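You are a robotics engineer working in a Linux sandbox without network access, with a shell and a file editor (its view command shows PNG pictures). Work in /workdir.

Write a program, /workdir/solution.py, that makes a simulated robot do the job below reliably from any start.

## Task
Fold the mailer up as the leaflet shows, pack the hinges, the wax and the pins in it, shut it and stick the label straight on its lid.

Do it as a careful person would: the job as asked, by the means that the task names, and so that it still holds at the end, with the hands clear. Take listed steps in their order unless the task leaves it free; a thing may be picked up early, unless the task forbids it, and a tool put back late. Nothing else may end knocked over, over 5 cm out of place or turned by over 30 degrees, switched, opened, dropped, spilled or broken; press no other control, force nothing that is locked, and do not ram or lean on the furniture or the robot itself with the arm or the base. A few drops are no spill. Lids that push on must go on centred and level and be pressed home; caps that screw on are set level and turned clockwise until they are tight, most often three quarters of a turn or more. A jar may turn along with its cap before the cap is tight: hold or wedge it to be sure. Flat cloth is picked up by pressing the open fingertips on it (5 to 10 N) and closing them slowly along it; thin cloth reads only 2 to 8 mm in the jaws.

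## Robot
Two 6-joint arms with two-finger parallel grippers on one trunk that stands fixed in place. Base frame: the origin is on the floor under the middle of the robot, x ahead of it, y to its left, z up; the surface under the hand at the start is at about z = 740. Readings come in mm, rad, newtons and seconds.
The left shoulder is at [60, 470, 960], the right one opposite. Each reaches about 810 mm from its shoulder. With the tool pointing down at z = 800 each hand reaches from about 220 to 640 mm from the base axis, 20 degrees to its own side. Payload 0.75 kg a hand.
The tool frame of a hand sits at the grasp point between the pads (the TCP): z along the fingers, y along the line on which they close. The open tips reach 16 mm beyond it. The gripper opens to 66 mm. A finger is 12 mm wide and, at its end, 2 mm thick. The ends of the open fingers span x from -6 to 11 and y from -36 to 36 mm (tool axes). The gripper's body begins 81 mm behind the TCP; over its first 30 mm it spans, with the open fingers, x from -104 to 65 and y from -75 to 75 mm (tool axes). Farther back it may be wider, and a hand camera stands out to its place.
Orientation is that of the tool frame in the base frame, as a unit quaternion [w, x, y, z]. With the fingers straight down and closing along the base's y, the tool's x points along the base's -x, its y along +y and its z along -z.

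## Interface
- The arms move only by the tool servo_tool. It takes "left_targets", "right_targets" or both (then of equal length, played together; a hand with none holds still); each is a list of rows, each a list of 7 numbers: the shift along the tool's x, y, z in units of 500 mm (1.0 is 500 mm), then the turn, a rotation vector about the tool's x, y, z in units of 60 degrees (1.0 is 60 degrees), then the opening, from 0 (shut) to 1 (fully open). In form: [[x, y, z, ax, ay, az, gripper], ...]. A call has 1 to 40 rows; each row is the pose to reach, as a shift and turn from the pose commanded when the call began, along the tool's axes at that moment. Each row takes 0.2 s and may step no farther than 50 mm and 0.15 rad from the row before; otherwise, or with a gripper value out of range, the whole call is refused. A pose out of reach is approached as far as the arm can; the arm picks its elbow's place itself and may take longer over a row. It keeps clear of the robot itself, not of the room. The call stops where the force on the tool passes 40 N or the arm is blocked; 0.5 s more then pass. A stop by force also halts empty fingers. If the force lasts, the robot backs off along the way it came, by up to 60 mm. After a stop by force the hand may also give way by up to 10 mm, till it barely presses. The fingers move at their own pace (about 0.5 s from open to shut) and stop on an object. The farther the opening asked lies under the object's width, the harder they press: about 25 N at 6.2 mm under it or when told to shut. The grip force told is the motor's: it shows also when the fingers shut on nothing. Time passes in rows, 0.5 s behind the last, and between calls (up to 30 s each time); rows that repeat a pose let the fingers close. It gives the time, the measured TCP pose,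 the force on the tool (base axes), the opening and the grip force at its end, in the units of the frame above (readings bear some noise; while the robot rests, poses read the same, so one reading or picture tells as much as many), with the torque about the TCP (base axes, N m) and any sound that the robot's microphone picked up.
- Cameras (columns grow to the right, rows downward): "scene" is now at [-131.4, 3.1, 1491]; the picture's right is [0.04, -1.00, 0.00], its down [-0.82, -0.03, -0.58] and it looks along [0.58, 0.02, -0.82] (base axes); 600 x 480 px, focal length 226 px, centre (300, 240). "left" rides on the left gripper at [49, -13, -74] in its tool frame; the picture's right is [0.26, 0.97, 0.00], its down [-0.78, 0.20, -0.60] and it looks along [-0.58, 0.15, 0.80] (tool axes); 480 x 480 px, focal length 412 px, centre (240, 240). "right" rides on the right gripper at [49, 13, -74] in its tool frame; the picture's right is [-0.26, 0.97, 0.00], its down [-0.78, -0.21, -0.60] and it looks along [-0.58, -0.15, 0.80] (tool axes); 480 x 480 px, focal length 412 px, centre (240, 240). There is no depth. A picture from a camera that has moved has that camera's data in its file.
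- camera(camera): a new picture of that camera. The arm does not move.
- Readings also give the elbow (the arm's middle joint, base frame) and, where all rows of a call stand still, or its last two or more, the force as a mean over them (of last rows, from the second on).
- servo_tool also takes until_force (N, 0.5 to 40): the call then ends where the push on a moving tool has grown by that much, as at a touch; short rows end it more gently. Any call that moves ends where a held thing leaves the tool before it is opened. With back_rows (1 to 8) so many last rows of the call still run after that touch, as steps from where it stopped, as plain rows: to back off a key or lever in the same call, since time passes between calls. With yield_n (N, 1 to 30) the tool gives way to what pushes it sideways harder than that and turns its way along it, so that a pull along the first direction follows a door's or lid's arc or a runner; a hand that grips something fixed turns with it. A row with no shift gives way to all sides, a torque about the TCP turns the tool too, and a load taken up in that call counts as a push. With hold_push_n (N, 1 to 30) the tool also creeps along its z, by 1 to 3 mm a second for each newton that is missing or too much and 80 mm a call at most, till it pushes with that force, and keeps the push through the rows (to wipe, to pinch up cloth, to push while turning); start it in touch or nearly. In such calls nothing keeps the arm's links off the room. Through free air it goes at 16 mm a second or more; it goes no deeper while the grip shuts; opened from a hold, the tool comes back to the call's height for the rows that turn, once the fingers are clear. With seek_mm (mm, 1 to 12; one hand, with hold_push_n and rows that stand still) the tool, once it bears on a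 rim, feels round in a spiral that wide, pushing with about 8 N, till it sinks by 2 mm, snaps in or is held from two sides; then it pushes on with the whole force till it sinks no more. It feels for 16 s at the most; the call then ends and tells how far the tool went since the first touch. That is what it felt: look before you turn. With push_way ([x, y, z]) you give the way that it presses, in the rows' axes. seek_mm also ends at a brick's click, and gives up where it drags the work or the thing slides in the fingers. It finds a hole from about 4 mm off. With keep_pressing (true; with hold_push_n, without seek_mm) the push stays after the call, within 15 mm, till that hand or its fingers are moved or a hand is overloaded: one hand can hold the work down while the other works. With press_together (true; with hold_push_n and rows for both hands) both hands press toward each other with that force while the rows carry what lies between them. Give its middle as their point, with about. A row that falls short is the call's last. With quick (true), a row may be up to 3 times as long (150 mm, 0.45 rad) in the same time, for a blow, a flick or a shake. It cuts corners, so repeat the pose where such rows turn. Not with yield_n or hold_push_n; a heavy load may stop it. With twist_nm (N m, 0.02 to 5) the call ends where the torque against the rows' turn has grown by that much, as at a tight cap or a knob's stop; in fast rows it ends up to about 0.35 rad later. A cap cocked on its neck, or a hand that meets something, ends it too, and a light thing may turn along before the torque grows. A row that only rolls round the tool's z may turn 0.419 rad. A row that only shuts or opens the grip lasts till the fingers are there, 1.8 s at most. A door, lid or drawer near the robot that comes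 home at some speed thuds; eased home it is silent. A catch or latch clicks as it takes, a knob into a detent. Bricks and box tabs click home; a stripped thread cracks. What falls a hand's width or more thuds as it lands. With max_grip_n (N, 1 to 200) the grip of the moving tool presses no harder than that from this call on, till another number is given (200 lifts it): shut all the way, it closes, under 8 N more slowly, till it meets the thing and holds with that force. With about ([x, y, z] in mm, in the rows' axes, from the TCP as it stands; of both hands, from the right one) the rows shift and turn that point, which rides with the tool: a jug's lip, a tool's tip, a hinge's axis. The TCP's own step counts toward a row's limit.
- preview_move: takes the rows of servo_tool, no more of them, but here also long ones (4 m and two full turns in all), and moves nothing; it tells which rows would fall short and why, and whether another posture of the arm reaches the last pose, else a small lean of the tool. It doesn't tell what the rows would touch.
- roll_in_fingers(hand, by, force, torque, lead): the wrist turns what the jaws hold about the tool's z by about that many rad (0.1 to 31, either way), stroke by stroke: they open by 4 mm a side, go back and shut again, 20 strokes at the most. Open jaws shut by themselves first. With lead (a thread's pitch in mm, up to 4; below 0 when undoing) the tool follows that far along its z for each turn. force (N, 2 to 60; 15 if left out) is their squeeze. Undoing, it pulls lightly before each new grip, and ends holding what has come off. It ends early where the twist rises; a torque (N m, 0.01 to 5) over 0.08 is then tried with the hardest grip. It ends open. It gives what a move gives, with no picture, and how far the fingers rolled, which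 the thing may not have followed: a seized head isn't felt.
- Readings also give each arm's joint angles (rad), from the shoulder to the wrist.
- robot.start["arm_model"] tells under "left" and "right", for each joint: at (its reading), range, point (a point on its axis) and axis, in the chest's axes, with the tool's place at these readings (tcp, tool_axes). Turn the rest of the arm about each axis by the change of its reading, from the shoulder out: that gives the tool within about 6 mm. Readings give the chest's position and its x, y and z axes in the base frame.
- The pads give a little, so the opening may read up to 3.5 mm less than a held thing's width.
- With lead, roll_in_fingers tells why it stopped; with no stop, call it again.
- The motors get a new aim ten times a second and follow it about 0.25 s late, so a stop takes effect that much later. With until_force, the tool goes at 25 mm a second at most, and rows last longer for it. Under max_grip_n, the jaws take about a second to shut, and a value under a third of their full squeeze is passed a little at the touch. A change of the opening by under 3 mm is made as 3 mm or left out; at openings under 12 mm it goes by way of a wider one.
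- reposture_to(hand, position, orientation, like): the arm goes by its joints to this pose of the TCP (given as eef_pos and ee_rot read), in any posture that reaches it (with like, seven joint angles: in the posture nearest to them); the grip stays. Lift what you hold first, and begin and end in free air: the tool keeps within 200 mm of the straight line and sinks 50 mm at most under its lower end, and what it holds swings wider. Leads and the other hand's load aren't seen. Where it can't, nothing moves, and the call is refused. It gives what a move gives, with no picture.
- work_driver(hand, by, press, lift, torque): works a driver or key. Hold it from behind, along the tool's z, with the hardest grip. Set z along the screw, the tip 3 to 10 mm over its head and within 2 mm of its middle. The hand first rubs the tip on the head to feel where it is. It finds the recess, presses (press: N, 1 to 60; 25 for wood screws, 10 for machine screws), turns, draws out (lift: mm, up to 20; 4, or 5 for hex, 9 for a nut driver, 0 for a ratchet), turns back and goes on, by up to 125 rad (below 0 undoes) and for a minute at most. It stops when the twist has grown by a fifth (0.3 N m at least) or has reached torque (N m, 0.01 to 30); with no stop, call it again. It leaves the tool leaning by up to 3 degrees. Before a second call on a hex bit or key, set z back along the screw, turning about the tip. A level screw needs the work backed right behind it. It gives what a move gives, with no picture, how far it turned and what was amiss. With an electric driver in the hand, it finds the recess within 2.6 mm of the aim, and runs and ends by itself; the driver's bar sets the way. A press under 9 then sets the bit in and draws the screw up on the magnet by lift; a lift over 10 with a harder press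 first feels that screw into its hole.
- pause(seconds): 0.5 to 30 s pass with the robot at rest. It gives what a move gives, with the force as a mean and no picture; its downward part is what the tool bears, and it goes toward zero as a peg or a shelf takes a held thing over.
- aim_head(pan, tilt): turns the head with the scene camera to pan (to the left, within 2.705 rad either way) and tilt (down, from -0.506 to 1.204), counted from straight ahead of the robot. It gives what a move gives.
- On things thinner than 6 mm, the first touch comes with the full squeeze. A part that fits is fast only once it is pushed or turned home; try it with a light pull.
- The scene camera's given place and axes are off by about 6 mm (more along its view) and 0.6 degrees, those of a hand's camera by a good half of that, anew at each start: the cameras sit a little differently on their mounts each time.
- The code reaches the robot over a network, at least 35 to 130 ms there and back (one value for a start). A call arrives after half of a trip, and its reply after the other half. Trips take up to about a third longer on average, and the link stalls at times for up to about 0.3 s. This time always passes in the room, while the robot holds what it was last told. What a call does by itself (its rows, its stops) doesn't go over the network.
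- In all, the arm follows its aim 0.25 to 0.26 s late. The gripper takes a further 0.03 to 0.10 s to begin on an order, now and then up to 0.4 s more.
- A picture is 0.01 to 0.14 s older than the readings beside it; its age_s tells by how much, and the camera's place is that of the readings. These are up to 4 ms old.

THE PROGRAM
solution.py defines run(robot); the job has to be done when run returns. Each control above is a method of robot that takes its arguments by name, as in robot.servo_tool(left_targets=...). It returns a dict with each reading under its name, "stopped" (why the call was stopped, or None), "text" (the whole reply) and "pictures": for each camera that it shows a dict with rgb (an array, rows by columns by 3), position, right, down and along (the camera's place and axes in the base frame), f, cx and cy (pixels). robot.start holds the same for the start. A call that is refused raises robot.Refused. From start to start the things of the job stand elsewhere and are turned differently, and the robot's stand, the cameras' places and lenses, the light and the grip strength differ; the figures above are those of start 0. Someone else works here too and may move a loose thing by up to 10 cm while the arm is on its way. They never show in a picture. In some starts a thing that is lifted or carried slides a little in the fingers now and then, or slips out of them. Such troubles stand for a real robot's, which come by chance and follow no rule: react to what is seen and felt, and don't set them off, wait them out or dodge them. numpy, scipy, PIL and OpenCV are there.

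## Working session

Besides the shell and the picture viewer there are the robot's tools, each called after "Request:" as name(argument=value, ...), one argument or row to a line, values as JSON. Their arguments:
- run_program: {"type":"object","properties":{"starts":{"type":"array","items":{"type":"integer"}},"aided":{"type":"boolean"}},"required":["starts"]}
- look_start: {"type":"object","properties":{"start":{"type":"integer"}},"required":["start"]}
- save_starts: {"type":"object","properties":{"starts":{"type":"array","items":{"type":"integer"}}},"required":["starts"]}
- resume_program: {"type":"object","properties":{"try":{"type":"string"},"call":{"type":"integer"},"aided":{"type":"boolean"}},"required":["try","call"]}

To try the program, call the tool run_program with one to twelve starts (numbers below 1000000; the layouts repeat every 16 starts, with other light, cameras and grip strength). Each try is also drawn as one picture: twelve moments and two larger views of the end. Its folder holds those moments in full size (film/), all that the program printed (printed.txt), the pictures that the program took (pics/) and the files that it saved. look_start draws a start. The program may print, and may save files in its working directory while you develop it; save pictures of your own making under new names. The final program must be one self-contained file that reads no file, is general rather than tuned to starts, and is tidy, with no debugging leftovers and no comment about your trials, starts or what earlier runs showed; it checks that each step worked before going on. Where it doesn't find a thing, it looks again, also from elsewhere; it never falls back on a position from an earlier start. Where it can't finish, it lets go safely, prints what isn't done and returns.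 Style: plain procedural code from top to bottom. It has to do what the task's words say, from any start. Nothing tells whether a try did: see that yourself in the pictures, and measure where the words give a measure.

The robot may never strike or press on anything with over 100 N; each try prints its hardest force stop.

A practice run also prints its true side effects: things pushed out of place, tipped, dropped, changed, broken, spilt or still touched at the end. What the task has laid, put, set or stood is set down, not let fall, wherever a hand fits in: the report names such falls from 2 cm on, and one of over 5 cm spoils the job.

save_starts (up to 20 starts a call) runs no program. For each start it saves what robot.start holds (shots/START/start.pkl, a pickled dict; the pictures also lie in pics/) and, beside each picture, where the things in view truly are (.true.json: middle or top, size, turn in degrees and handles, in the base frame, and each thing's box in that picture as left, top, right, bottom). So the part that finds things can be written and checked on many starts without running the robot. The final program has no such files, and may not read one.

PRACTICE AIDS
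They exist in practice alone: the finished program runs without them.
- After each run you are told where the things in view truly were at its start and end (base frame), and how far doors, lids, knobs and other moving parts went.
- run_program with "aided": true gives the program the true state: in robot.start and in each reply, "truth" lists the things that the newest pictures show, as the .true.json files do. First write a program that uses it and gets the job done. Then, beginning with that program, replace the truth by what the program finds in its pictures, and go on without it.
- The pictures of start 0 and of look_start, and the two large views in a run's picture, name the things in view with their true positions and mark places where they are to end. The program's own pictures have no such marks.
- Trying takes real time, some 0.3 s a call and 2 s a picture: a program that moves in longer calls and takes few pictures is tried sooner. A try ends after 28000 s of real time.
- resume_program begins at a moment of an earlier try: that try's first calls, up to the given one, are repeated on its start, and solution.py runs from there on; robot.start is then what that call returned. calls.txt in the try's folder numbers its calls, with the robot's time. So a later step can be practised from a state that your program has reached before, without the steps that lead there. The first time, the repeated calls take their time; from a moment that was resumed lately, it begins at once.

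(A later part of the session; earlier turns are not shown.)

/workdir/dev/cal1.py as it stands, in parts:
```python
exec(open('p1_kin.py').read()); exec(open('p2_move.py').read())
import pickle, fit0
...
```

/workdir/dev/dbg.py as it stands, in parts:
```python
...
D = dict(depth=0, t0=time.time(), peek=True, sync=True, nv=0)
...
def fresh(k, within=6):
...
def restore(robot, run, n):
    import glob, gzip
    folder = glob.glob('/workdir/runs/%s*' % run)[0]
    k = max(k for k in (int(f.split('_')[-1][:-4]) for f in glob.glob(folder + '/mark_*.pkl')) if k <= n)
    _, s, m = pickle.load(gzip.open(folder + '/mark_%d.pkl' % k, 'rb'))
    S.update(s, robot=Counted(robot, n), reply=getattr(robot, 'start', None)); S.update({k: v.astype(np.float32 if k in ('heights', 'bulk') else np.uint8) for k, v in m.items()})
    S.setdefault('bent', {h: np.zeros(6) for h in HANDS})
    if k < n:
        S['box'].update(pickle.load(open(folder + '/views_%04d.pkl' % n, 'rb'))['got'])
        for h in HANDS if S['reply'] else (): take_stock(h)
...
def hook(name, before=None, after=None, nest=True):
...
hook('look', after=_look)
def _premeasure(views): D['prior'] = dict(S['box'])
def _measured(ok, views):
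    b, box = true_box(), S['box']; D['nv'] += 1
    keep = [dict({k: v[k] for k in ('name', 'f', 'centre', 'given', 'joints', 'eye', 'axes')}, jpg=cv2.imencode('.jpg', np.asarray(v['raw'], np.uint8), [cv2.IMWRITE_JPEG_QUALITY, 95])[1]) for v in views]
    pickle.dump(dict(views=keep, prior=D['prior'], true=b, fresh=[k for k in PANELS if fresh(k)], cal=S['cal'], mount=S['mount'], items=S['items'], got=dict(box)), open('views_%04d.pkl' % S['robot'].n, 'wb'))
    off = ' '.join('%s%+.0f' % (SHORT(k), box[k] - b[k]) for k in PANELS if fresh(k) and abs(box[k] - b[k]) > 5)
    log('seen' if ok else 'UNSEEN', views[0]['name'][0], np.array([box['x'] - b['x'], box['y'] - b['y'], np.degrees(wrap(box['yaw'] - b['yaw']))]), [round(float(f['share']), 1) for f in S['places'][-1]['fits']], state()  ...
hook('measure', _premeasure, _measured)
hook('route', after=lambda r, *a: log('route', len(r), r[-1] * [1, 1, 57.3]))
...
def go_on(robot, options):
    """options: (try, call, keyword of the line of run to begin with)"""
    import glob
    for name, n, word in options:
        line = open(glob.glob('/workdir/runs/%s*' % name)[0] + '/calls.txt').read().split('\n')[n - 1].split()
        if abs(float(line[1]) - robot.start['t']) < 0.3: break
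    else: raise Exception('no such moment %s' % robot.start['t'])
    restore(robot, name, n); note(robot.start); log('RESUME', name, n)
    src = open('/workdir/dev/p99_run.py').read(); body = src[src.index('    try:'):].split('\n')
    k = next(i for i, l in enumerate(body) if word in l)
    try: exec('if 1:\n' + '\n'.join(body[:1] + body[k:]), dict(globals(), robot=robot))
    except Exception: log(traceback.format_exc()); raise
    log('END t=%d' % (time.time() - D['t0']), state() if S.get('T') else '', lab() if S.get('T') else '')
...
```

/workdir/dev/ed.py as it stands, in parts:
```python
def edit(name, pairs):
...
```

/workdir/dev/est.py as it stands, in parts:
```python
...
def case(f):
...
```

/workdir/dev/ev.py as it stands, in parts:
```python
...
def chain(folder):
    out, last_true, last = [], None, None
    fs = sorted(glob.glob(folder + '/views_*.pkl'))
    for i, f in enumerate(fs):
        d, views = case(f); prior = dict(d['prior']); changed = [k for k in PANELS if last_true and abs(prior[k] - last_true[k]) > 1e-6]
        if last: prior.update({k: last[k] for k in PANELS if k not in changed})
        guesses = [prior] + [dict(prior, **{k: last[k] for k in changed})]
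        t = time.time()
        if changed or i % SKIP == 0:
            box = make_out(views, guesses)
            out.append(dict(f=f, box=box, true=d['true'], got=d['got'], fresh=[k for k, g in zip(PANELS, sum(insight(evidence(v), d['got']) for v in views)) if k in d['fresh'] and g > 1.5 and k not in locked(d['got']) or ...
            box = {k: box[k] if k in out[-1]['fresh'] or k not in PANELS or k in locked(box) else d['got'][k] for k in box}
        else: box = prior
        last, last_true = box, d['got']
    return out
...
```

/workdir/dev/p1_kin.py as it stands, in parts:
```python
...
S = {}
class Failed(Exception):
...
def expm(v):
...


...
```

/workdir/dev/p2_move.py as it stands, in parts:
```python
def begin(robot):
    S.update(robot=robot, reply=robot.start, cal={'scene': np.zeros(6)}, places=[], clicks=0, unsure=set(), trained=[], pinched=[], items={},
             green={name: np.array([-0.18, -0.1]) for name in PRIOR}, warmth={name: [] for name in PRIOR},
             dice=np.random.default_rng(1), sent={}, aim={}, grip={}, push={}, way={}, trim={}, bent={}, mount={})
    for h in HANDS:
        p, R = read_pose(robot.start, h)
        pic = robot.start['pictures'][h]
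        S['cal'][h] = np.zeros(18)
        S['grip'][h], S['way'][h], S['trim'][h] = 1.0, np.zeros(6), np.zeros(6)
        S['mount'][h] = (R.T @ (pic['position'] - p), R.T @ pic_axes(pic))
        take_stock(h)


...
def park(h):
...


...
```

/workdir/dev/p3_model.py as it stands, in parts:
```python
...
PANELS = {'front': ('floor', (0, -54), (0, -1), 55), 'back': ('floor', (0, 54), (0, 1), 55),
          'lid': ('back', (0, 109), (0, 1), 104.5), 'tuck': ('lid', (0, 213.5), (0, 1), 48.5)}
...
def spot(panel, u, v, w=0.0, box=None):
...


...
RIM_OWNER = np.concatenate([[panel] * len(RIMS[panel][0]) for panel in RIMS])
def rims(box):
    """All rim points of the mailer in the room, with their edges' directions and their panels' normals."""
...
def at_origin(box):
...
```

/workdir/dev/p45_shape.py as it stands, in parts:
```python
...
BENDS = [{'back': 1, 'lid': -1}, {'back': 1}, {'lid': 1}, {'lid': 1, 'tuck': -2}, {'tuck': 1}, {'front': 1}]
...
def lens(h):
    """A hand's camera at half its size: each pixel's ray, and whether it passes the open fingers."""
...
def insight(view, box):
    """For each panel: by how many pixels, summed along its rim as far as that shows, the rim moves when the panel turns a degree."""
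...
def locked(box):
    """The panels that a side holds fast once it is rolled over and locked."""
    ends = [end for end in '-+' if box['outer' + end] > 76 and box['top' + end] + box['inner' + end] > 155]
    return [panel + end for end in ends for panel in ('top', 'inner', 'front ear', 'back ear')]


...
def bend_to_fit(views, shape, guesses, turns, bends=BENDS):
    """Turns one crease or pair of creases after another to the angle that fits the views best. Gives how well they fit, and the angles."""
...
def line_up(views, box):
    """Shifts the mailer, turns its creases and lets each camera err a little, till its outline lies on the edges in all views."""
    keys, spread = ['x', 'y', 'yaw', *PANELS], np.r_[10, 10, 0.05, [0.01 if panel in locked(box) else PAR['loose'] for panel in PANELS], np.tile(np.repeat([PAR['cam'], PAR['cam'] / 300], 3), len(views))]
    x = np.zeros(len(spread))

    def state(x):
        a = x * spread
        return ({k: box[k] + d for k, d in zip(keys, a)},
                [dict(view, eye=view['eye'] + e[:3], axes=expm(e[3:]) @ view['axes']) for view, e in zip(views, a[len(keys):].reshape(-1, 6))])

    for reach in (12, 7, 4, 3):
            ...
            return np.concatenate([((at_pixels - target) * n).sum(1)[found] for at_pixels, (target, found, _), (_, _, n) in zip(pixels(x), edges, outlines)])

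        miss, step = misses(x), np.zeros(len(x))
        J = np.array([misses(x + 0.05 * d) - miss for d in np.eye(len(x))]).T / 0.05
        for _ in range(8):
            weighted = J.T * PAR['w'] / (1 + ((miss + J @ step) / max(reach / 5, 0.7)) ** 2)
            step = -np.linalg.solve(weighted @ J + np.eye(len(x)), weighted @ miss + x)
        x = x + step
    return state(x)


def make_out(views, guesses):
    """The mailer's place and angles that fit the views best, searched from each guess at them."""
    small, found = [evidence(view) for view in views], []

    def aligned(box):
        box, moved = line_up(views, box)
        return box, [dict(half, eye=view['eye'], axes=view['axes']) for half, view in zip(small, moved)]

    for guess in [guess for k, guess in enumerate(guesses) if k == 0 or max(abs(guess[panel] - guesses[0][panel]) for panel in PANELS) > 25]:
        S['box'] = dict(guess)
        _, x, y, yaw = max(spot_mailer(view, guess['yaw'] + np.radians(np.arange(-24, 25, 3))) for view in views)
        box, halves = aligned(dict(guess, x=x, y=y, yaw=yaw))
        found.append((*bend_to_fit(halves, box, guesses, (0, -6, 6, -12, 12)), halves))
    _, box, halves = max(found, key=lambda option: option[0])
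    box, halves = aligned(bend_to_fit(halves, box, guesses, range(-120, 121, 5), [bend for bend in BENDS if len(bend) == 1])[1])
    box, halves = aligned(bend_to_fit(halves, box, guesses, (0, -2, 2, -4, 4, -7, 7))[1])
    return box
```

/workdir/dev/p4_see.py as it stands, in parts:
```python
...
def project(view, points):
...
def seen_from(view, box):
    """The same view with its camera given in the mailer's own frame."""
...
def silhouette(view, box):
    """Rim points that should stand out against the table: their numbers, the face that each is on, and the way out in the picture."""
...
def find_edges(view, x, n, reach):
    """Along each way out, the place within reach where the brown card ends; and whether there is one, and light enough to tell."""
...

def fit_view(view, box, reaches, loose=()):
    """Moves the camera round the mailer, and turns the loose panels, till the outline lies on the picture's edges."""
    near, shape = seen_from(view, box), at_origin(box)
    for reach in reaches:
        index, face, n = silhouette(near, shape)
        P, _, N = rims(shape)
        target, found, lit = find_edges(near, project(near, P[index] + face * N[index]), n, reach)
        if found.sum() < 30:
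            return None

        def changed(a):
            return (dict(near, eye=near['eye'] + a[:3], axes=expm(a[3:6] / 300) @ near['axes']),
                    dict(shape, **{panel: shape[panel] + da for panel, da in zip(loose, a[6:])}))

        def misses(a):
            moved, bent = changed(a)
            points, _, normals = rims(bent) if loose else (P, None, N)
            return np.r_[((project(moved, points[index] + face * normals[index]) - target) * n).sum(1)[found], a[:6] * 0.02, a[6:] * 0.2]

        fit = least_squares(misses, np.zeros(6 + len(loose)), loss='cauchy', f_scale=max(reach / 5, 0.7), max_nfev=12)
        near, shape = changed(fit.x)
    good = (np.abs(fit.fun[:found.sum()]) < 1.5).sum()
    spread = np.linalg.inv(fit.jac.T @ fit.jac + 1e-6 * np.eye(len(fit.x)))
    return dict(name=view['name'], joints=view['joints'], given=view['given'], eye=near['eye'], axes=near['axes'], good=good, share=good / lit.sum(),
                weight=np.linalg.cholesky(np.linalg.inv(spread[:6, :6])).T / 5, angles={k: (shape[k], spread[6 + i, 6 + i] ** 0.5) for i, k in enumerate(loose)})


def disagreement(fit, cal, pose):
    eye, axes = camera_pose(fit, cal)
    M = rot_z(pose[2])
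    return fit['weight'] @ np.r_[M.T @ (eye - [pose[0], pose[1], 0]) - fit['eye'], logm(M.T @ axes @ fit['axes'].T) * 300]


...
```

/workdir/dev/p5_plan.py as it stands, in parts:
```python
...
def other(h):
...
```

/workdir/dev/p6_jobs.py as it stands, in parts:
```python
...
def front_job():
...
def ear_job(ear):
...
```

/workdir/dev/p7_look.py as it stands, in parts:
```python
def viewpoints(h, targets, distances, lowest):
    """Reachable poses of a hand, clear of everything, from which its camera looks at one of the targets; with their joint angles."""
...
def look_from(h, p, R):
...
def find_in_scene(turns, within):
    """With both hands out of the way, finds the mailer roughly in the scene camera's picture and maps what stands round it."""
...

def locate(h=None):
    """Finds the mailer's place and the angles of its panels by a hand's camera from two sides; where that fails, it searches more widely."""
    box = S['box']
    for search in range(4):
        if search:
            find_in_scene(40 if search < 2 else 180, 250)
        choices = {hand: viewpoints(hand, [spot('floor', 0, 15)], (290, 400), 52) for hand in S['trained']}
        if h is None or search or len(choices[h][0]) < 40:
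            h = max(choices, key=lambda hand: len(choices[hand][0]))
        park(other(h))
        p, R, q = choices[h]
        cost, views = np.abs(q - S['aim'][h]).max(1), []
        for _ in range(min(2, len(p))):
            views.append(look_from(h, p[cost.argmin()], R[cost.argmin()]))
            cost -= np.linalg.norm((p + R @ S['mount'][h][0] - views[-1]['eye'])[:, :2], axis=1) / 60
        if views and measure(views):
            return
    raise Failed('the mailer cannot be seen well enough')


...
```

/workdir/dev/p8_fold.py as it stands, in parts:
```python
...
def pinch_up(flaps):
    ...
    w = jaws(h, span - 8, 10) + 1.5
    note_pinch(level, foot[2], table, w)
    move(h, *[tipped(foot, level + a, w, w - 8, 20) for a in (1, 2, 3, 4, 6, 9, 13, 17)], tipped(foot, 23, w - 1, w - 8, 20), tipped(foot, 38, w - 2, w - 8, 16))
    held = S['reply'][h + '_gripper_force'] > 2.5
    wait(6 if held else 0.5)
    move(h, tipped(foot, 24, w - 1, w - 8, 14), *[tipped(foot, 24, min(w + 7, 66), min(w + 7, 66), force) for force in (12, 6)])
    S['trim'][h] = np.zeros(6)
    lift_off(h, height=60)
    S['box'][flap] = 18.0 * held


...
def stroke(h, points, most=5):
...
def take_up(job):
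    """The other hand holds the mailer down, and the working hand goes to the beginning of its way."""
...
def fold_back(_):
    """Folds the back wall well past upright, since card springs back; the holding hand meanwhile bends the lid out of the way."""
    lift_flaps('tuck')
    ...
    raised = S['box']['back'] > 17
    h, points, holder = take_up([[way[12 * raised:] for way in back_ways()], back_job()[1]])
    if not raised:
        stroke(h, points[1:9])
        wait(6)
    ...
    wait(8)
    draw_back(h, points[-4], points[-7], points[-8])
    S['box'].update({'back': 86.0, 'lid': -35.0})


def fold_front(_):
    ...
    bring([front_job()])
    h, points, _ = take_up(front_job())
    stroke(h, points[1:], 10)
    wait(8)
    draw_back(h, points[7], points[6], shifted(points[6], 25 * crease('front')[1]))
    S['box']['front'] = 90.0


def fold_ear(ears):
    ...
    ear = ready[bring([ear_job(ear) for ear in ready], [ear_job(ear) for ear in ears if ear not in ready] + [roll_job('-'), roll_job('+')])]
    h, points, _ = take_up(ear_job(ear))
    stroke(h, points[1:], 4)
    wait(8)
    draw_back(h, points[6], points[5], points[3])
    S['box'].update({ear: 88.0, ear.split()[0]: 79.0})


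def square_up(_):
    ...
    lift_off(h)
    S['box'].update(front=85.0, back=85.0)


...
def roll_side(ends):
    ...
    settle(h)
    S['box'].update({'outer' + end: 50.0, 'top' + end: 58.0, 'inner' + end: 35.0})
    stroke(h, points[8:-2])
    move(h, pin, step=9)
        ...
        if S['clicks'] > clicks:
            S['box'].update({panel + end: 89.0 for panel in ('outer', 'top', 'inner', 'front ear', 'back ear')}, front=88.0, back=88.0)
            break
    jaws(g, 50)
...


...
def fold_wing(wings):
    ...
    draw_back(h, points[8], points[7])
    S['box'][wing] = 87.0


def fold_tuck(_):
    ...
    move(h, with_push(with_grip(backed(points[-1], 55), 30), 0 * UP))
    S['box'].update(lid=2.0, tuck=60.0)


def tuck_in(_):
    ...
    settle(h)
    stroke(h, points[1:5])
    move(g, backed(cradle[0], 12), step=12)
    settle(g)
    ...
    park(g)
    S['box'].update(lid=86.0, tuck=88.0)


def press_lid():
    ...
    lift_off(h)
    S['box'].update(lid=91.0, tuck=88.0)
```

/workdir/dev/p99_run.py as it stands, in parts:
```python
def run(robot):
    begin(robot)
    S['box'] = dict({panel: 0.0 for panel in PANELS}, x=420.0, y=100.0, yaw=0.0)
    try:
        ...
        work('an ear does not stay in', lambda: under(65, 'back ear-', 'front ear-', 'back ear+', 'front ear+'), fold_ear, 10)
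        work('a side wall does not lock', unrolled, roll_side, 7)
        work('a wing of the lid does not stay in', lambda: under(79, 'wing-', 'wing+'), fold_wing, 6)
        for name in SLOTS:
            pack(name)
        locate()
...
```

View /workdir/m.png

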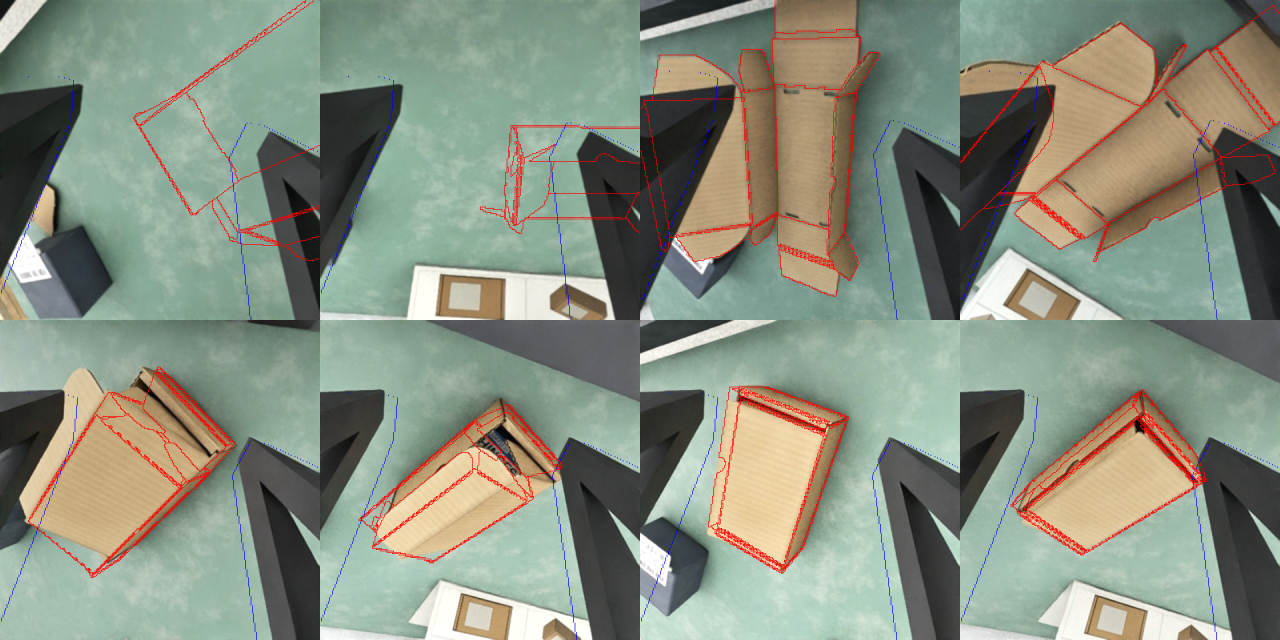

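```bash
cd /workdir/dev; cat > e1.py <<'EOF'
from ed import edit
import re
edit('p45_shape.py', [
("""    return [panel + end for end in ends for panel in ('top', 'inner', 'front ear', 'back ear')]
""", """    return [panel + end for end in ends for panel in ('top', 'inner', 'front ear', 'back ear')] + S['fast']
"""),
("    return state(x)\n", "    good = (np.abs(miss + J @ step) < 1.5).sum()\n    return *state(x), good > max(60, 0.4 * sum(lit.sum() for _, _, lit in edges))\n"),
('till its outline lies on the edges in all views."""', 'till its outline lies on the edges in all views. Also tells whether it does."""'),
("        box, moved = line_up(views, box)\n", "        box, moved, _ = line_up(views, box)\n"),
("""    box, halves = aligned(bend_to_fit(halves, box, guesses, range(-120, 121, 5), [bend for bend in BENDS if len(bend) == 1])[1])
    box, halves = aligned(bend_to_fit(halves, box, guesses, (0, -2, 2, -4, 4, -7, 7))[1])
    return box
""", """    shown = [{panel: 1} for panel, gain in zip(PANELS, sum(insight(half, box) for half in halves)) if gain > 2 and not panel.startswith('top')]
    box, halves = aligned(bend_to_fit(halves, box, guesses, range(-120, 121, 5), shown)[1])
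    box, _, good = line_up(views, bend_to_fit(halves, box, guesses, (0, -2, 2, -4, 4, -7, 7))[1])
    S['box'] = box if good else dict(guesses[0])
    return good
"""),
('''"""The mailer's place and angles that fit the views best, searched from each guess at them."""''', '''"""Finds the mailer's place and angles that fit the views best, searching from each guess at them. Tells whether they fit well."""'''),
])
edit('p7_look.py', [
(("def locate(h=None):", None), '''def expect(likely, *others):
    """Notes the angles that a step should leave some panels at, and what else may come of it."""
    S['box'].update(likely)
    S['outcomes'] = list(others)


def telling_views(h, p, R, q):
    """Pictures from two or three poses that together show most of the panels, above all of those that were worked on."""
    box, view, (offset, axes) = S['box'], lens(h), S['mount'][h]
    gains = np.array([insight(dict(view, eye=eye, axes=M), box) for eye, M in zip(p + R @ offset, R @ axes)])
    wanted = np.array([(panel not in locked(box)) * (1 + 4 * (box[panel] != S['seen'][panel])) for panel in PANELS])
    known, views, price = np.zeros(len(PANELS)), [], np.zeros(len(p))
    while len(views) < 3:
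        worth = (3 / (known + 3) - 3 / (known + gains + 3)) @ wanted - price - 0.25 * np.abs(q - S['aim'][h]).max(1)
        if len(views) == 2 and worth.max() < 0.5:
            break
        k = worth.argmax()
        views.append(look_from(h, p[k], R[k]))
        known, price = known + gains[k], price + np.maximum(1 - np.linalg.norm(p + R @ offset - views[-1]['eye'], axis=1) / 200, 0)
    return views


def locate(h=None):
    """Finds the mailer's place and the angles of its panels by a hand's camera; where that fails, it searches more widely."""
    for search in range(4):
        if search:
            find_in_scene(40 if search < 2 else 180, 250)
        box, points = S['box'], rims(S['box'])[0]
        middles = [(points[RIM_OWNER == panel].mean(0) + points.mean(0)) / 2 for panel in PANELS if box[panel] != S['seen'][panel]]
        choices = {hand: viewpoints(hand, [spot('floor', 0, 15), points.mean(0)] + middles, (290, 400), 50) for hand in S['trained']}
        if h is None or search or len(choices[h][0]) < 40:
            h = max(choices, key=lambda hand: len(choices[hand][0]))
        park(other(h))
        guesses = [dict(box, **angles) for angles in [{}] + S['outcomes'] + [S['seen']]]
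        if len(choices[h][0]) and make_out(telling_views(h, *(values[:120] for values in choices[h])), guesses):
            S['seen'], S['outcomes'] = {panel: S['box'][panel] for panel in PANELS}, []
            return
    raise Failed('the mailer cannot be seen well enough')
''')])
edit('p2_move.py', [("trained=[], pinched=[], items={},", "trained=[], pinched=[], items={},\n             seen={panel: 0.0 for panel in PANELS}, outcomes=[], fast=[],")])
edit('p99_run.py', [("    S['box'] = dict({panel: 0.0 for panel in PANELS}, x=420.0", "    S['box'] = dict(S['seen'], x=420.0"),
("unrolled, roll_side, 7)\n", "unrolled, roll_side, 7)\n        S['fast'] = ['front', 'back', 'outer-', 'outer+']\n        S['box'].update({panel: 90.0 for panel in S['fast']})\n")])
edit('p4_see.py', [
(("def fit_view(view, box, reaches, loose=()):", "def disagreement"), '''def fit_view(view, box, reaches):
    """Moves the camera round the mailer till the outline lies on the picture's edges."""
    near, shape = seen_from(view, box), at_origin(box)
    P, _, N = rims(shape)
    for reach in reaches:
        index, face, n = silhouette(near, shape)
        points = P[index] + face * N[index]
        target, found, lit = find_edges(near, project(near, points), n, reach)
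        if found.sum() < 30:
            return None

        def moved(a):
            return dict(near, eye=near['eye'] + a[:3], axes=expm(a[3:] / 300) @ near['axes'])

        fit = least_squares(lambda a: np.r_[((project(moved(a), points) - target) * n).sum(1)[found], a * 0.02], np.zeros(6), loss='cauchy', f_scale=max(reach / 5, 0.7), max_nfev=12)
        near = moved(fit.x)
    good = (np.abs(fit.fun[:-6]) < 1.5).sum()
    return dict(name=view['name'], joints=view['joints'], given=view['given'], eye=near['eye'], axes=near['axes'], good=good, share=good / lit.sum(),
                weight=np.linalg.cholesky(fit.jac.T @ fit.jac + 1e-6 * np.eye(6)).T / 5)


''')])
edit('p8_fold.py', [
("    S['box'][flap] = 18.0 * held\n", "    expect({flap: 18.0 if held else 1.0})\n"),
("    S['box'].update({'back': 86.0, 'lid': -35.0})\n", ""),
("    if not raised:\n        stroke(h, points[1:9])", "    expect({'back': 86.0, 'lid': -35.0, 'back ear-': -20.0, 'back ear+': -20.0}, {'back': 45.0, 'lid': 3.0, 'back ear-': 0.0, 'back ear+': 0.0})\n    if not raised:\n        stroke(h, points[1:9])"),
("    S['box']['front'] = 90.0\n", ""),
("    h, points, _ = take_up(front_job())\n", "    h, points, _ = take_up(front_job())\n    expect({'front': 88.0}, {'front': 55.0})\n"),
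("    S['box'].update({ear: 88.0, ear.split()[0]: 79.0})\n", ""),
("    h, points, _ = take_up(ear_job(ear))\n", "    h, points, _ = take_up(ear_job(ear))\n    expect({ear: 87.0, ear.split()[0]: S['box'][ear.split()[0]] - 3}, {ear: 45.0})\n"),
("    S['box'].update(front=85.0, back=85.0)\n", "    expect({'front': 85.0, 'back': 85.0})\n"),
("    S['box'].update({'outer' + end: 50.0, 'top' + end: 58.0, 'inner' + end: 35.0})\n",
 """    sprung = {'outer' + end: 50.0, 'top' + end: 58.0, 'inner' + end: 35.0}
    home = {panel + end: 90.0 for panel in ('outer', 'top', 'inner', 'front ear', 'back ear')}
    expect(sprung, dict(sprung, **{'top' + end: 30.0, 'inner' + end: 90.0}), home)
"""),
("            S['box'].update({panel + end: 89.0 for panel in ('outer', 'top', 'inner', 'front ear', 'back ear')}, front=88.0, back=88.0)\n", "            expect(dict(home, front=88.0, back=88.0), sprung)\n"),
("    S['box'][wing] = 87.0\n", "    expect({wing: 90.0, 'lid': S['box']['lid'] - 1}, {wing: 60.0})\n"),
("    S['box'].update(lid=2.0, tuck=60.0)\n", "    expect({'lid': 3.0, 'tuck': 58.0})\n"),
("    stroke(h, points[1:5])\n", "    expect({'lid': 86.0, 'tuck': 88.0}, {'lid': 51.0, 'tuck': 54.0}, {'lid': 28.0, 'tuck': 58.0})\n    stroke(h, points[1:5])\n"),
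("    S['box'].update(lid=86.0, tuck=88.0)\n", ""),
("    S['box'].update(lid=91.0, tuck=88.0)", "    expect({'lid': 90.0, 'tuck': 88.0})"),
])
s = open('dbg.py').read()
s = s.replace("def _premeasure(views): D['prior'] = dict(S['box'])", "def _premeasure(views, guesses): D['prior'] = dict(S['box']); D['guesses'] = [dict(g) for g in guesses]")
s = s.replace("def _measured(ok, views):", "def _measured(ok, views, guesses):").replace("prior=D['prior'],", "prior=D['prior'], guesses=D['guesses'], fast=S['fast'],")
s = s.replace("[round(float(f['share']), 1) for f in S['places'][-1]['fits']]", "len(views)").replace("hook('measure',", "hook('make_out',")
s = s.replace("if fresh(k) and abs(box[k] - b[k]) > 5)", "if fresh(k) and k not in locked(box) and abs(box[k] - b[k]) > 5)")
s = s.replace("S.setdefault('bent',", "S.setdefault('fast', []); S.setdefault('bent',")
open('dbg.py', 'w').write(s)
edit('ev.py', [
("            box = make_out(views, guesses)\n", "            S['fast'] = ['front', 'back', 'outer-', 'outer+'] * (len(locked(dict(prior, **(last or {})))) >= 8)\n            guesses = [dict(g, **{k: 90. for k in S['fast']}) for g in guesses]\n            if 'lid' in changed and prior['lid'] == 86: guesses[1:1] = [dict(guesses[0], lid=51., tuck=54.), dict(guesses[0], lid=28., tuck=58.)]\n            good = make_out(views, guesses); box = S['box']\n            if not good: print('UNSEEN', f)\n"),
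("        d, views = case(f); prior", "        S['fast'] = []; d, views = case(f); prior"),
])
EOF
python e1.py; for o in "" "lam=0.15 mu=4" "lam=0.7 mu=5 g0=0.35 firm=60 prior=25"; do V=1 python ev.py 114_start3[246],114_start44 $o | cut -c1-200; done
```

```text
114_32_0431 tuck 87/20(20)
114_32_0467 lid -45/-35(-36) tuck 48/20(87)
114_32_0670 w+ -12/0(-0)
114_32_0957 tuck 59/21(20) w+ 31/0(5)
114_36_1131 *w+ 1/91(87)
114_34_0255 w- -9/1(1)
114_34_0705 i+ 9/18(18)
114_34_1054 *w- 6/95(87)
114_34_1392 tuck 93/102(58)
114_44_0691 tuck 30/21(23)
84 t 1.8 ear 0.5/0.9/2.7 inner -2.7/2.7/5.3 front 1.1/1.2/2.2 back 1.1/1.1/2.0 lid -1.2/1.3/2.6 tuck 0.5/1.2/5.3 outer 1.3/1.7/3.2 wing 1.7/2.8/5.7
pose  [[0.6, 0.4, 0.1], [1.6, 1.1, 0.2], [2.6, 2.6, 0.3]]
114_36_0438 i- -1/16(14)
114_36_1131 *w+ 1/91(87)
114_34_0255 w- -9/1(1)
114_34_1054 *w- 7/95(87)
114_44_0691 tuck 33/21(22)
84 t 1.9 wing 2.1/2.7/5.7 ear 0.6/0.9/2.5 inner -2.4/2.6/6.0 tuck 0.5/1.1/3.3 back 1.1/1.1/1.8 lid -1.1/1.3/2.6 outer 1.0/1.6/3.2 front 1.1/1.2/2.1
pose  [[0.6, 0.4, 0.1], [1.5, 1.0, 0.2], [2.6, 2.4, 0.3]]
114_32_0431 tuck 91/20(20)
114_32_0467 tuck 31/20(91)
114_32_0670 w+ 110/0(-1)
114_32_0682 fe- 88/74(91)
114_36_1131 *w+ 1/91(87)
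114_34_0255 w- -9/1(1)
114_34_1392 tuck 94/102(58)
114_44_0470 *i+ 7/16(18)
114_44_0691 tuck 36/21(22)
84 t 2.0 ear 0.7/0.9/2.7 outer 0.6/1.3/3.1 inner -2.8/3.2/6.0 front 1.1/1.2/2.3 back 1.1/1.1/1.9 lid -1.0/1.3/2.5 tuck 0.6/1.1/4.4 wing 2.0/2.5/5.4
pose  [[0.6, 0.4, 0.1], [1.5, 1.1, 0.2], [2.8, 2.5, 0.3]]
```

```bash
cd /workdir/dev; V=1 python ev.py 114_start3[46],114_start44 lam=0.15 mu=4 >/dev/null; python vw.py 114_36_1131 114_34_1054 114_36_0438 114_44_0691
```

```text
(no output)
```

View /workdir/m.png

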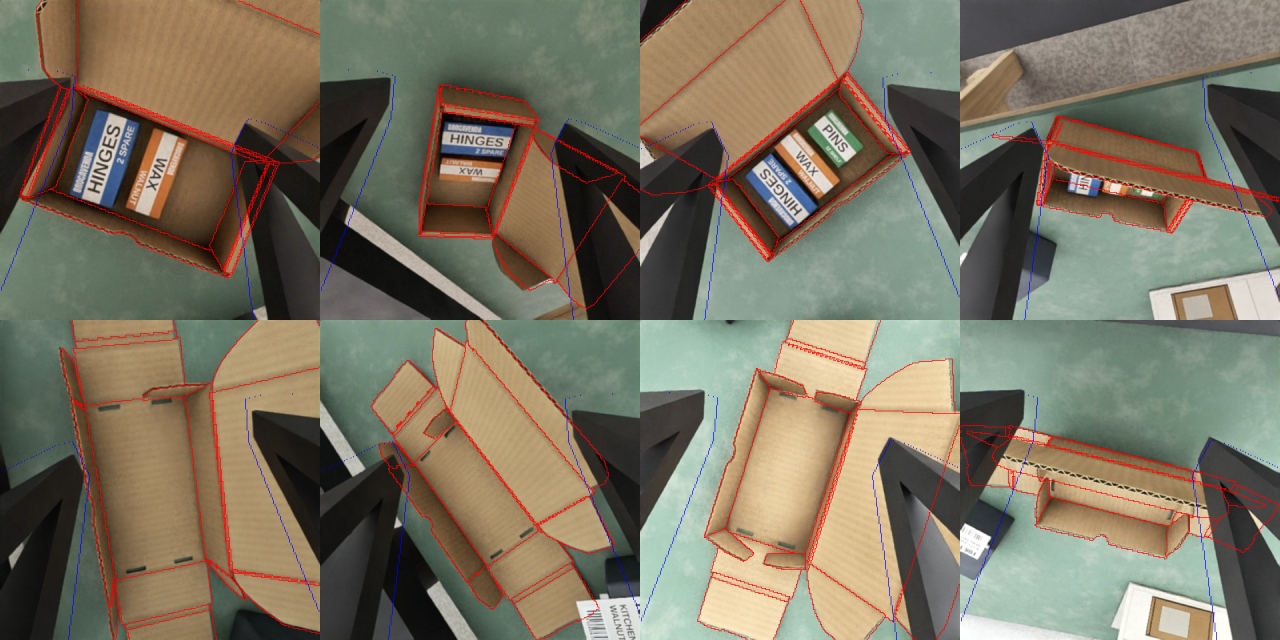

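```bash
cd /workdir; ls dev; wc dev/p[0-9]*_*.py; cat dev/mk.sh; cat dev/t1.py; cat dev/p45_shape.py
```

```text
base0.py
c1.py
c2.py
c3.pkl
c3.py
c4.py
c5.py
c6.py
c7.py
c8.py
c9.py
cal1.py
cals.pkl
clr.py
crop.py
dbg.py
e1.py
ed.py
err0.py
err1.py
err2.py
est.py
ev.pkl
ev.py
f1.py
f2.py
f3.py
f4.py
f5.py
f6.py
f7.py
fit0.py
fits.pkl
g.sh
geo.py
hd.sh
i1.py
i2.py
i3.py
i4.py
i5.py
j1.py
j2.py
j3.py
j4.py
j5.py
j6.py
j7.py
j8.py
j9.py
kin.py
lg.sh
mark_123.pkl
mk.sh
mont.py
off.py
old_p3.txt
p1_kin.py
p2_move.py
p3_model.py
p45_shape.py
p4_see.py
p5_plan.py
p6_jobs.py
p7_look.py
p8_fold.py
p91_label.py
p99_run.py
p9_pack.py
pn.py
rl.py
s1.txt
s2.txt
sim.py
sm.py
stiff.py
t0.py
t1.py
t2.py
top.py
v1.py
v2.py
v3.py
v4.py
v5.py
v6.py
v7.py
v8.py
vw.py
why.py
   145    797   4858 dev/p1_kin.py
   194   1187   8728 dev/p2_move.py
    75    607   3973 dev/p3_model.py
   150   1320   9546 dev/p45_shape.py
   281   1888  14752 dev/p4_see.py
   131   1116   7722 dev/p5_plan.py
   268   2566  16284 dev/p6_jobs.py
   125    896   6625 dev/p7_look.py
   386   2152  16388 dev/p8_fold.py
   220   1460  10796 dev/p91_label.py
    36    174   1655 dev/p99_run.py
   143    841   6429 dev/p9_pack.py
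  2154  15004 107756 total
cd /workdir/dev; cat p[0-9]*_*.py dbg.py ${1:-t1.py} > ../solution.py
D['spare'] = 2
_pack = pack
def pack(name):
    try: _pack(name)
    except Failed: pass


SPANS = {'front': (0, 110), 'back': (0, 110), 'lid': (-60, 95), 'tuck': (-5, 115), 'ear': (-60, 110), 'outer': (0, 95), 'top': (-3, 100), 'inner': (-3, 115), 'wing': (-15, 110)}
BENDS = [{'back': 1, 'lid': -1}, {'back': 1}, {'lid': 1}, {'lid': 1, 'tuck': -2}, {'tuck': 1}, {'front': 1}]
for end in '-+':
    BENDS += [{'outer' + end: 1}, {'outer' + end: 1, 'inner' + end: -2}, {'top' + end: 1, 'inner' + end: -1}] + [{panel + end: 1} for panel in ('inner', 'back ear', 'front ear', 'wing')]
FINGER = np.array([(x, y, z) for xs, ys, z in (((-7, 9), (32, 38), 17), ((-25, 27), (33, 60), -48)) for x in xs for y in ys], float)


def lens(h):
    """A hand's camera at half its size: each pixel's ray, and whether it passes the open fingers."""
    pic, (eye, axes) = S['robot'].start['pictures'][h], S['mount'][h]
    view = dict(eye=eye, axes=axes, f=pic['f'] / 2, centre=np.array([pic['cx'], pic['cy']]) / 2 - 0.5)
    view['clear'] = np.ones(np.array(np.shape(pic['rgb'])[:2]) // 2, np.uint8)
    for side in (-1, 1):
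        cv2.fillConvexPoly(view['clear'], cv2.convexHull(project(view, FINGER * [1, side, 1]).astype(np.int32)), 0)
    view['rays'] = np.dstack([(np.indices(view['clear'].shape)[::-1].transpose(1, 2, 0) - view['centre']) / view['f'], view['clear'] * 0 + 1]).astype(np.float32)
    return view


def evidence(view):
    """What speaks for card or for table at each pixel of the half-size view, and for an edge between neighbours."""
    red, blue, light = (cv2.resize(view[k], None, fx=0.5, fy=0.5, interpolation=cv2.INTER_AREA) for k in ('red', 'blue', 'light'))
    small = dict(lens(view['name']), eye=view['eye'], axes=view['axes'], shade=np.log(light))
    card = np.clip((2 * red - blue - 0.45) / 0.2, -1, 1) * (light > 35) * small['clear']
    small['card'] = card * np.where(card > 0, (blue < 0) & (red > 0.12), (red < 0.15) & (np.abs(blue) < 0.15))
    small['steps'] = [(cv2.GaussianBlur(np.minimum(np.abs(np.diff(small['shade'], axis=k)) / PAR['cap'], 1), (0, 0), PAR['blur']) - PAR['g0']) * np.delete(card > 0, 0, k) for k in (0, 1)]
    return small


def paint(view, box, panels=SHAPES, painted=None):
    """Pictures of which panel shows at each pixel and how near it is, with some panels added to those painted before."""
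    number, nearness = (picture.copy() for picture in painted) if painted else (0 * view['clear'], np.zeros(view['clear'].shape, np.float32))
    for panel in panels:
        R, p = placed(panel, box)
        corners = np.array([np.c_[SHAPES[panel], np.full(len(SHAPES[panel]), w)] for w in (-0.8, 0.8)]) @ R.T + p
        pixels, depths = np.clip(project(view, corners), -999, 999), (corners - view['eye']) @ view['axes'][:, 2]
        (x0, y0), (x1, y1) = np.maximum(pixels.min((0, 1)), 0).astype(int), np.maximum(pixels.max((0, 1)) + 2, 0).astype(int)
        part = np.s_[y0:y1, x0:x1]
        if number[part].size:
            mask = np.zeros_like(number[part])
            for face in pixels:
                cv2.fillPoly(mask, [np.round((face - [x0, y0]) * 16).astype(np.int32)], 1, shift=4)
            near = mask * np.clip(view['rays'][part] @ np.float32(view['axes'].T @ R[:, 2] / (R[:, 2] @ (p - view['eye']))), 1 / depths.max(), 1 / depths.min())
            number[part][near > nearness[part]] = 1 + list(SHAPES).index(panel)
            np.maximum(nearness[part], near, out=nearness[part])
    return number, nearness


def likeness(view, number):
    """How well a painting fits: card on card, each panel evenly lit, and edges between the panels."""
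    inside = number > 0
    card, shade, panel = view['card'][inside], view['shade'][inside], number[inside]
    weight = np.maximum(card, 0)
    means = np.bincount(panel, weight * shade, 1) / (np.bincount(panel, weight, 1) + 1e-6)
    uneven = weight @ np.minimum(np.abs(shade - means[panel]) / PAR['c'], 1)
    return card.sum() - PAR['lam'] * uneven + PAR['mu'] * sum(step[np.diff(number, axis=k) != 0].sum() for k, step in enumerate(view['steps']))


def insight(view, box):
    """For each panel: by how many pixels, summed along its rim as far as that shows, the rim moves when the panel turns a degree."""
    P, T, N = rims(box)
    arms = np.concatenate([(RIMS[k][0][:, :2] - PANELS[k][1]) @ PANELS[k][2] if k in PANELS else 0 * RIMS[k][0][:, 0] for k in RIMS])
    x, (number, nearness) = project(view, P), paint(view, box)
    along, motion = project(view, P + T) - x, project(view, P + N * np.radians(arms)[:, None]) - x
    shows = sample(view['clear'], x, 0) * (sample(nearness, x, 1) * ((P - view['eye']) @ view['axes'][:, 2]) < 1.015)
    gain = shows * np.abs(along[:, 0] * motion[:, 1] - along[:, 1] * motion[:, 0]) * np.where(sample(cv2.erode(number, disk(2)), x, 1) > 0, 0.5, 1)
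    return np.array([gain[RIM_OWNER == panel].sum() for panel in PANELS])


def locked(box):
    """The panels that a side holds fast once it is rolled over and locked."""
    ends = [end for end in '-+' if box['outer' + end] > 76 and box['top' + end] + box['inner' + end] > 155]
    return [panel + end for end in ends for panel in ('top', 'inner', 'front ear', 'back ear')] + S['fast']


def lineage(panel):
    return [panel] + (lineage(PANELS[panel][0]) if panel in PANELS else [])


def bend_to_fit(views, shape, guesses, turns, bends=BENDS):
    """Turns one crease or pair of creases after another to the angle that fits the views best. Gives how well they fit, and the angles."""
    angles = np.array([[guess[panel] for panel in PANELS] for guess in guesses])
    trust = np.where(np.ptp(angles, axis=0) > 0, PAR['prior'], PAR['firm'])
    for bend in [bend for bend in bends if not set(bend) & set(locked(shape))]:
        moving = [panel for panel in SHAPES if set(lineage(panel)) & set(bend)]
        rests = [paint(view, shape, [panel for panel in SHAPES if panel not in moving]) for view in views]

        def merit(box):
            doubt = np.log1p((([box[panel] for panel in PANELS] - angles) / PAR['sig']) ** 2) + np.arange(len(angles))[:, None]
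            return sum(likeness(view, paint(view, box, moving, rest)[0]) for view, rest in zip(views, rests)) - trust @ doubt.min(0)

        boxes = [dict(shape, **{panel: np.clip(shape[panel] + turn * way, *SPANS[panel.strip('-+').split()[-1]]) for panel, way in bend.items()}) for turn in turns]
        best, shape = max(((merit(box), box) for box in {tuple(box.values()): box for box in boxes}.values()), key=lambda option: option[0])
    return best, shape


def line_up(views, box):
    """Shifts the mailer, turns its creases and lets each camera err a little, till its outline lies on the edges in all views. Also tells whether it does."""
    keys, spread = ['x', 'y', 'yaw', *PANELS], np.r_[10, 10, 0.05, [0.01 if panel in locked(box) else PAR['loose'] for panel in PANELS], np.tile(np.repeat([PAR['cam'], PAR['cam'] / 300], 3), len(views))]
    x = np.zeros(len(spread))

    def state(x):
        a = x * spread
        return ({k: box[k] + d for k, d in zip(keys, a)},
                [dict(view, eye=view['eye'] + e[:3], axes=expm(e[3:]) @ view['axes']) for view, e in zip(views, a[len(keys):].reshape(-1, 6))])

    for reach in (12, 7, 4, 3):
        now, moved = state(x)
        outlines = [silhouette(view, now) for view in moved]

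        def pixels(x):
            bent, cameras = state(x)
            P, _, N = rims(bent)
            return [project(view, P[index] + face * N[index]) for view, (index, face, _) in zip(cameras, outlines)]

        edges = [find_edges(view, at_pixels, n, reach) for view, at_pixels, (_, _, n) in zip(moved, pixels(x), outlines)]

        def misses(x):
            return np.concatenate([((at_pixels - target) * n).sum(1)[found] for at_pixels, (target, found, _), (_, _, n) in zip(pixels(x), edges, outlines)])

        miss, step = misses(x), np.zeros(len(x))
        J = np.array([misses(x + 0.05 * d) - miss for d in np.eye(len(x))]).T / 0.05
        for _ in range(8):
            weighted = J.T * PAR['w'] / (1 + ((miss + J @ step) / max(reach / 5, 0.7)) ** 2)
            step = -np.linalg.solve(weighted @ J + np.eye(len(x)), weighted @ miss + x)
        x = x + step
    good = (np.abs(miss + J @ step) < 1.5).sum()
    return *state(x), good > max(60, 0.4 * sum(lit.sum() for _, _, lit in edges))


def make_out(views, guesses):
    """Finds the mailer's place and angles that fit the views best, searching from each guess at them. Tells whether they fit well."""
    small, found = [evidence(view) for view in views], []

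    def aligned(box):
        box, moved, _ = line_up(views, box)
        return box, [dict(half, eye=view['eye'], axes=view['axes']) for half, view in zip(small, moved)]

    for guess in [guess for k, guess in enumerate(guesses) if k == 0 or max(abs(guess[panel] - guesses[0][panel]) for panel in PANELS) > 25]:
        S['box'] = dict(guess)
        _, x, y, yaw = max(spot_mailer(view, guess['yaw'] + np.radians(np.arange(-24, 25, 3))) for view in views)
        box, halves = aligned(dict(guess, x=x, y=y, yaw=yaw))
        found.append((*bend_to_fit(halves, box, guesses, (0, -6, 6, -12, 12)), halves))
    _, box, halves = max(found, key=lambda option: option[0])
    shown = [{panel: 1} for panel, gain in zip(PANELS, sum(insight(half, box) for half in halves)) if gain > 2 and not panel.startswith('top')]
    box, halves = aligned(bend_to_fit(halves, box, guesses, range(-120, 121, 5), shown)[1])
    box, _, good = line_up(views, bend_to_fit(halves, box, guesses, (0, -2, 2, -4, 4, -7, 7))[1])
    S['box'] = box if good else dict(guesses[0])
    return good
```

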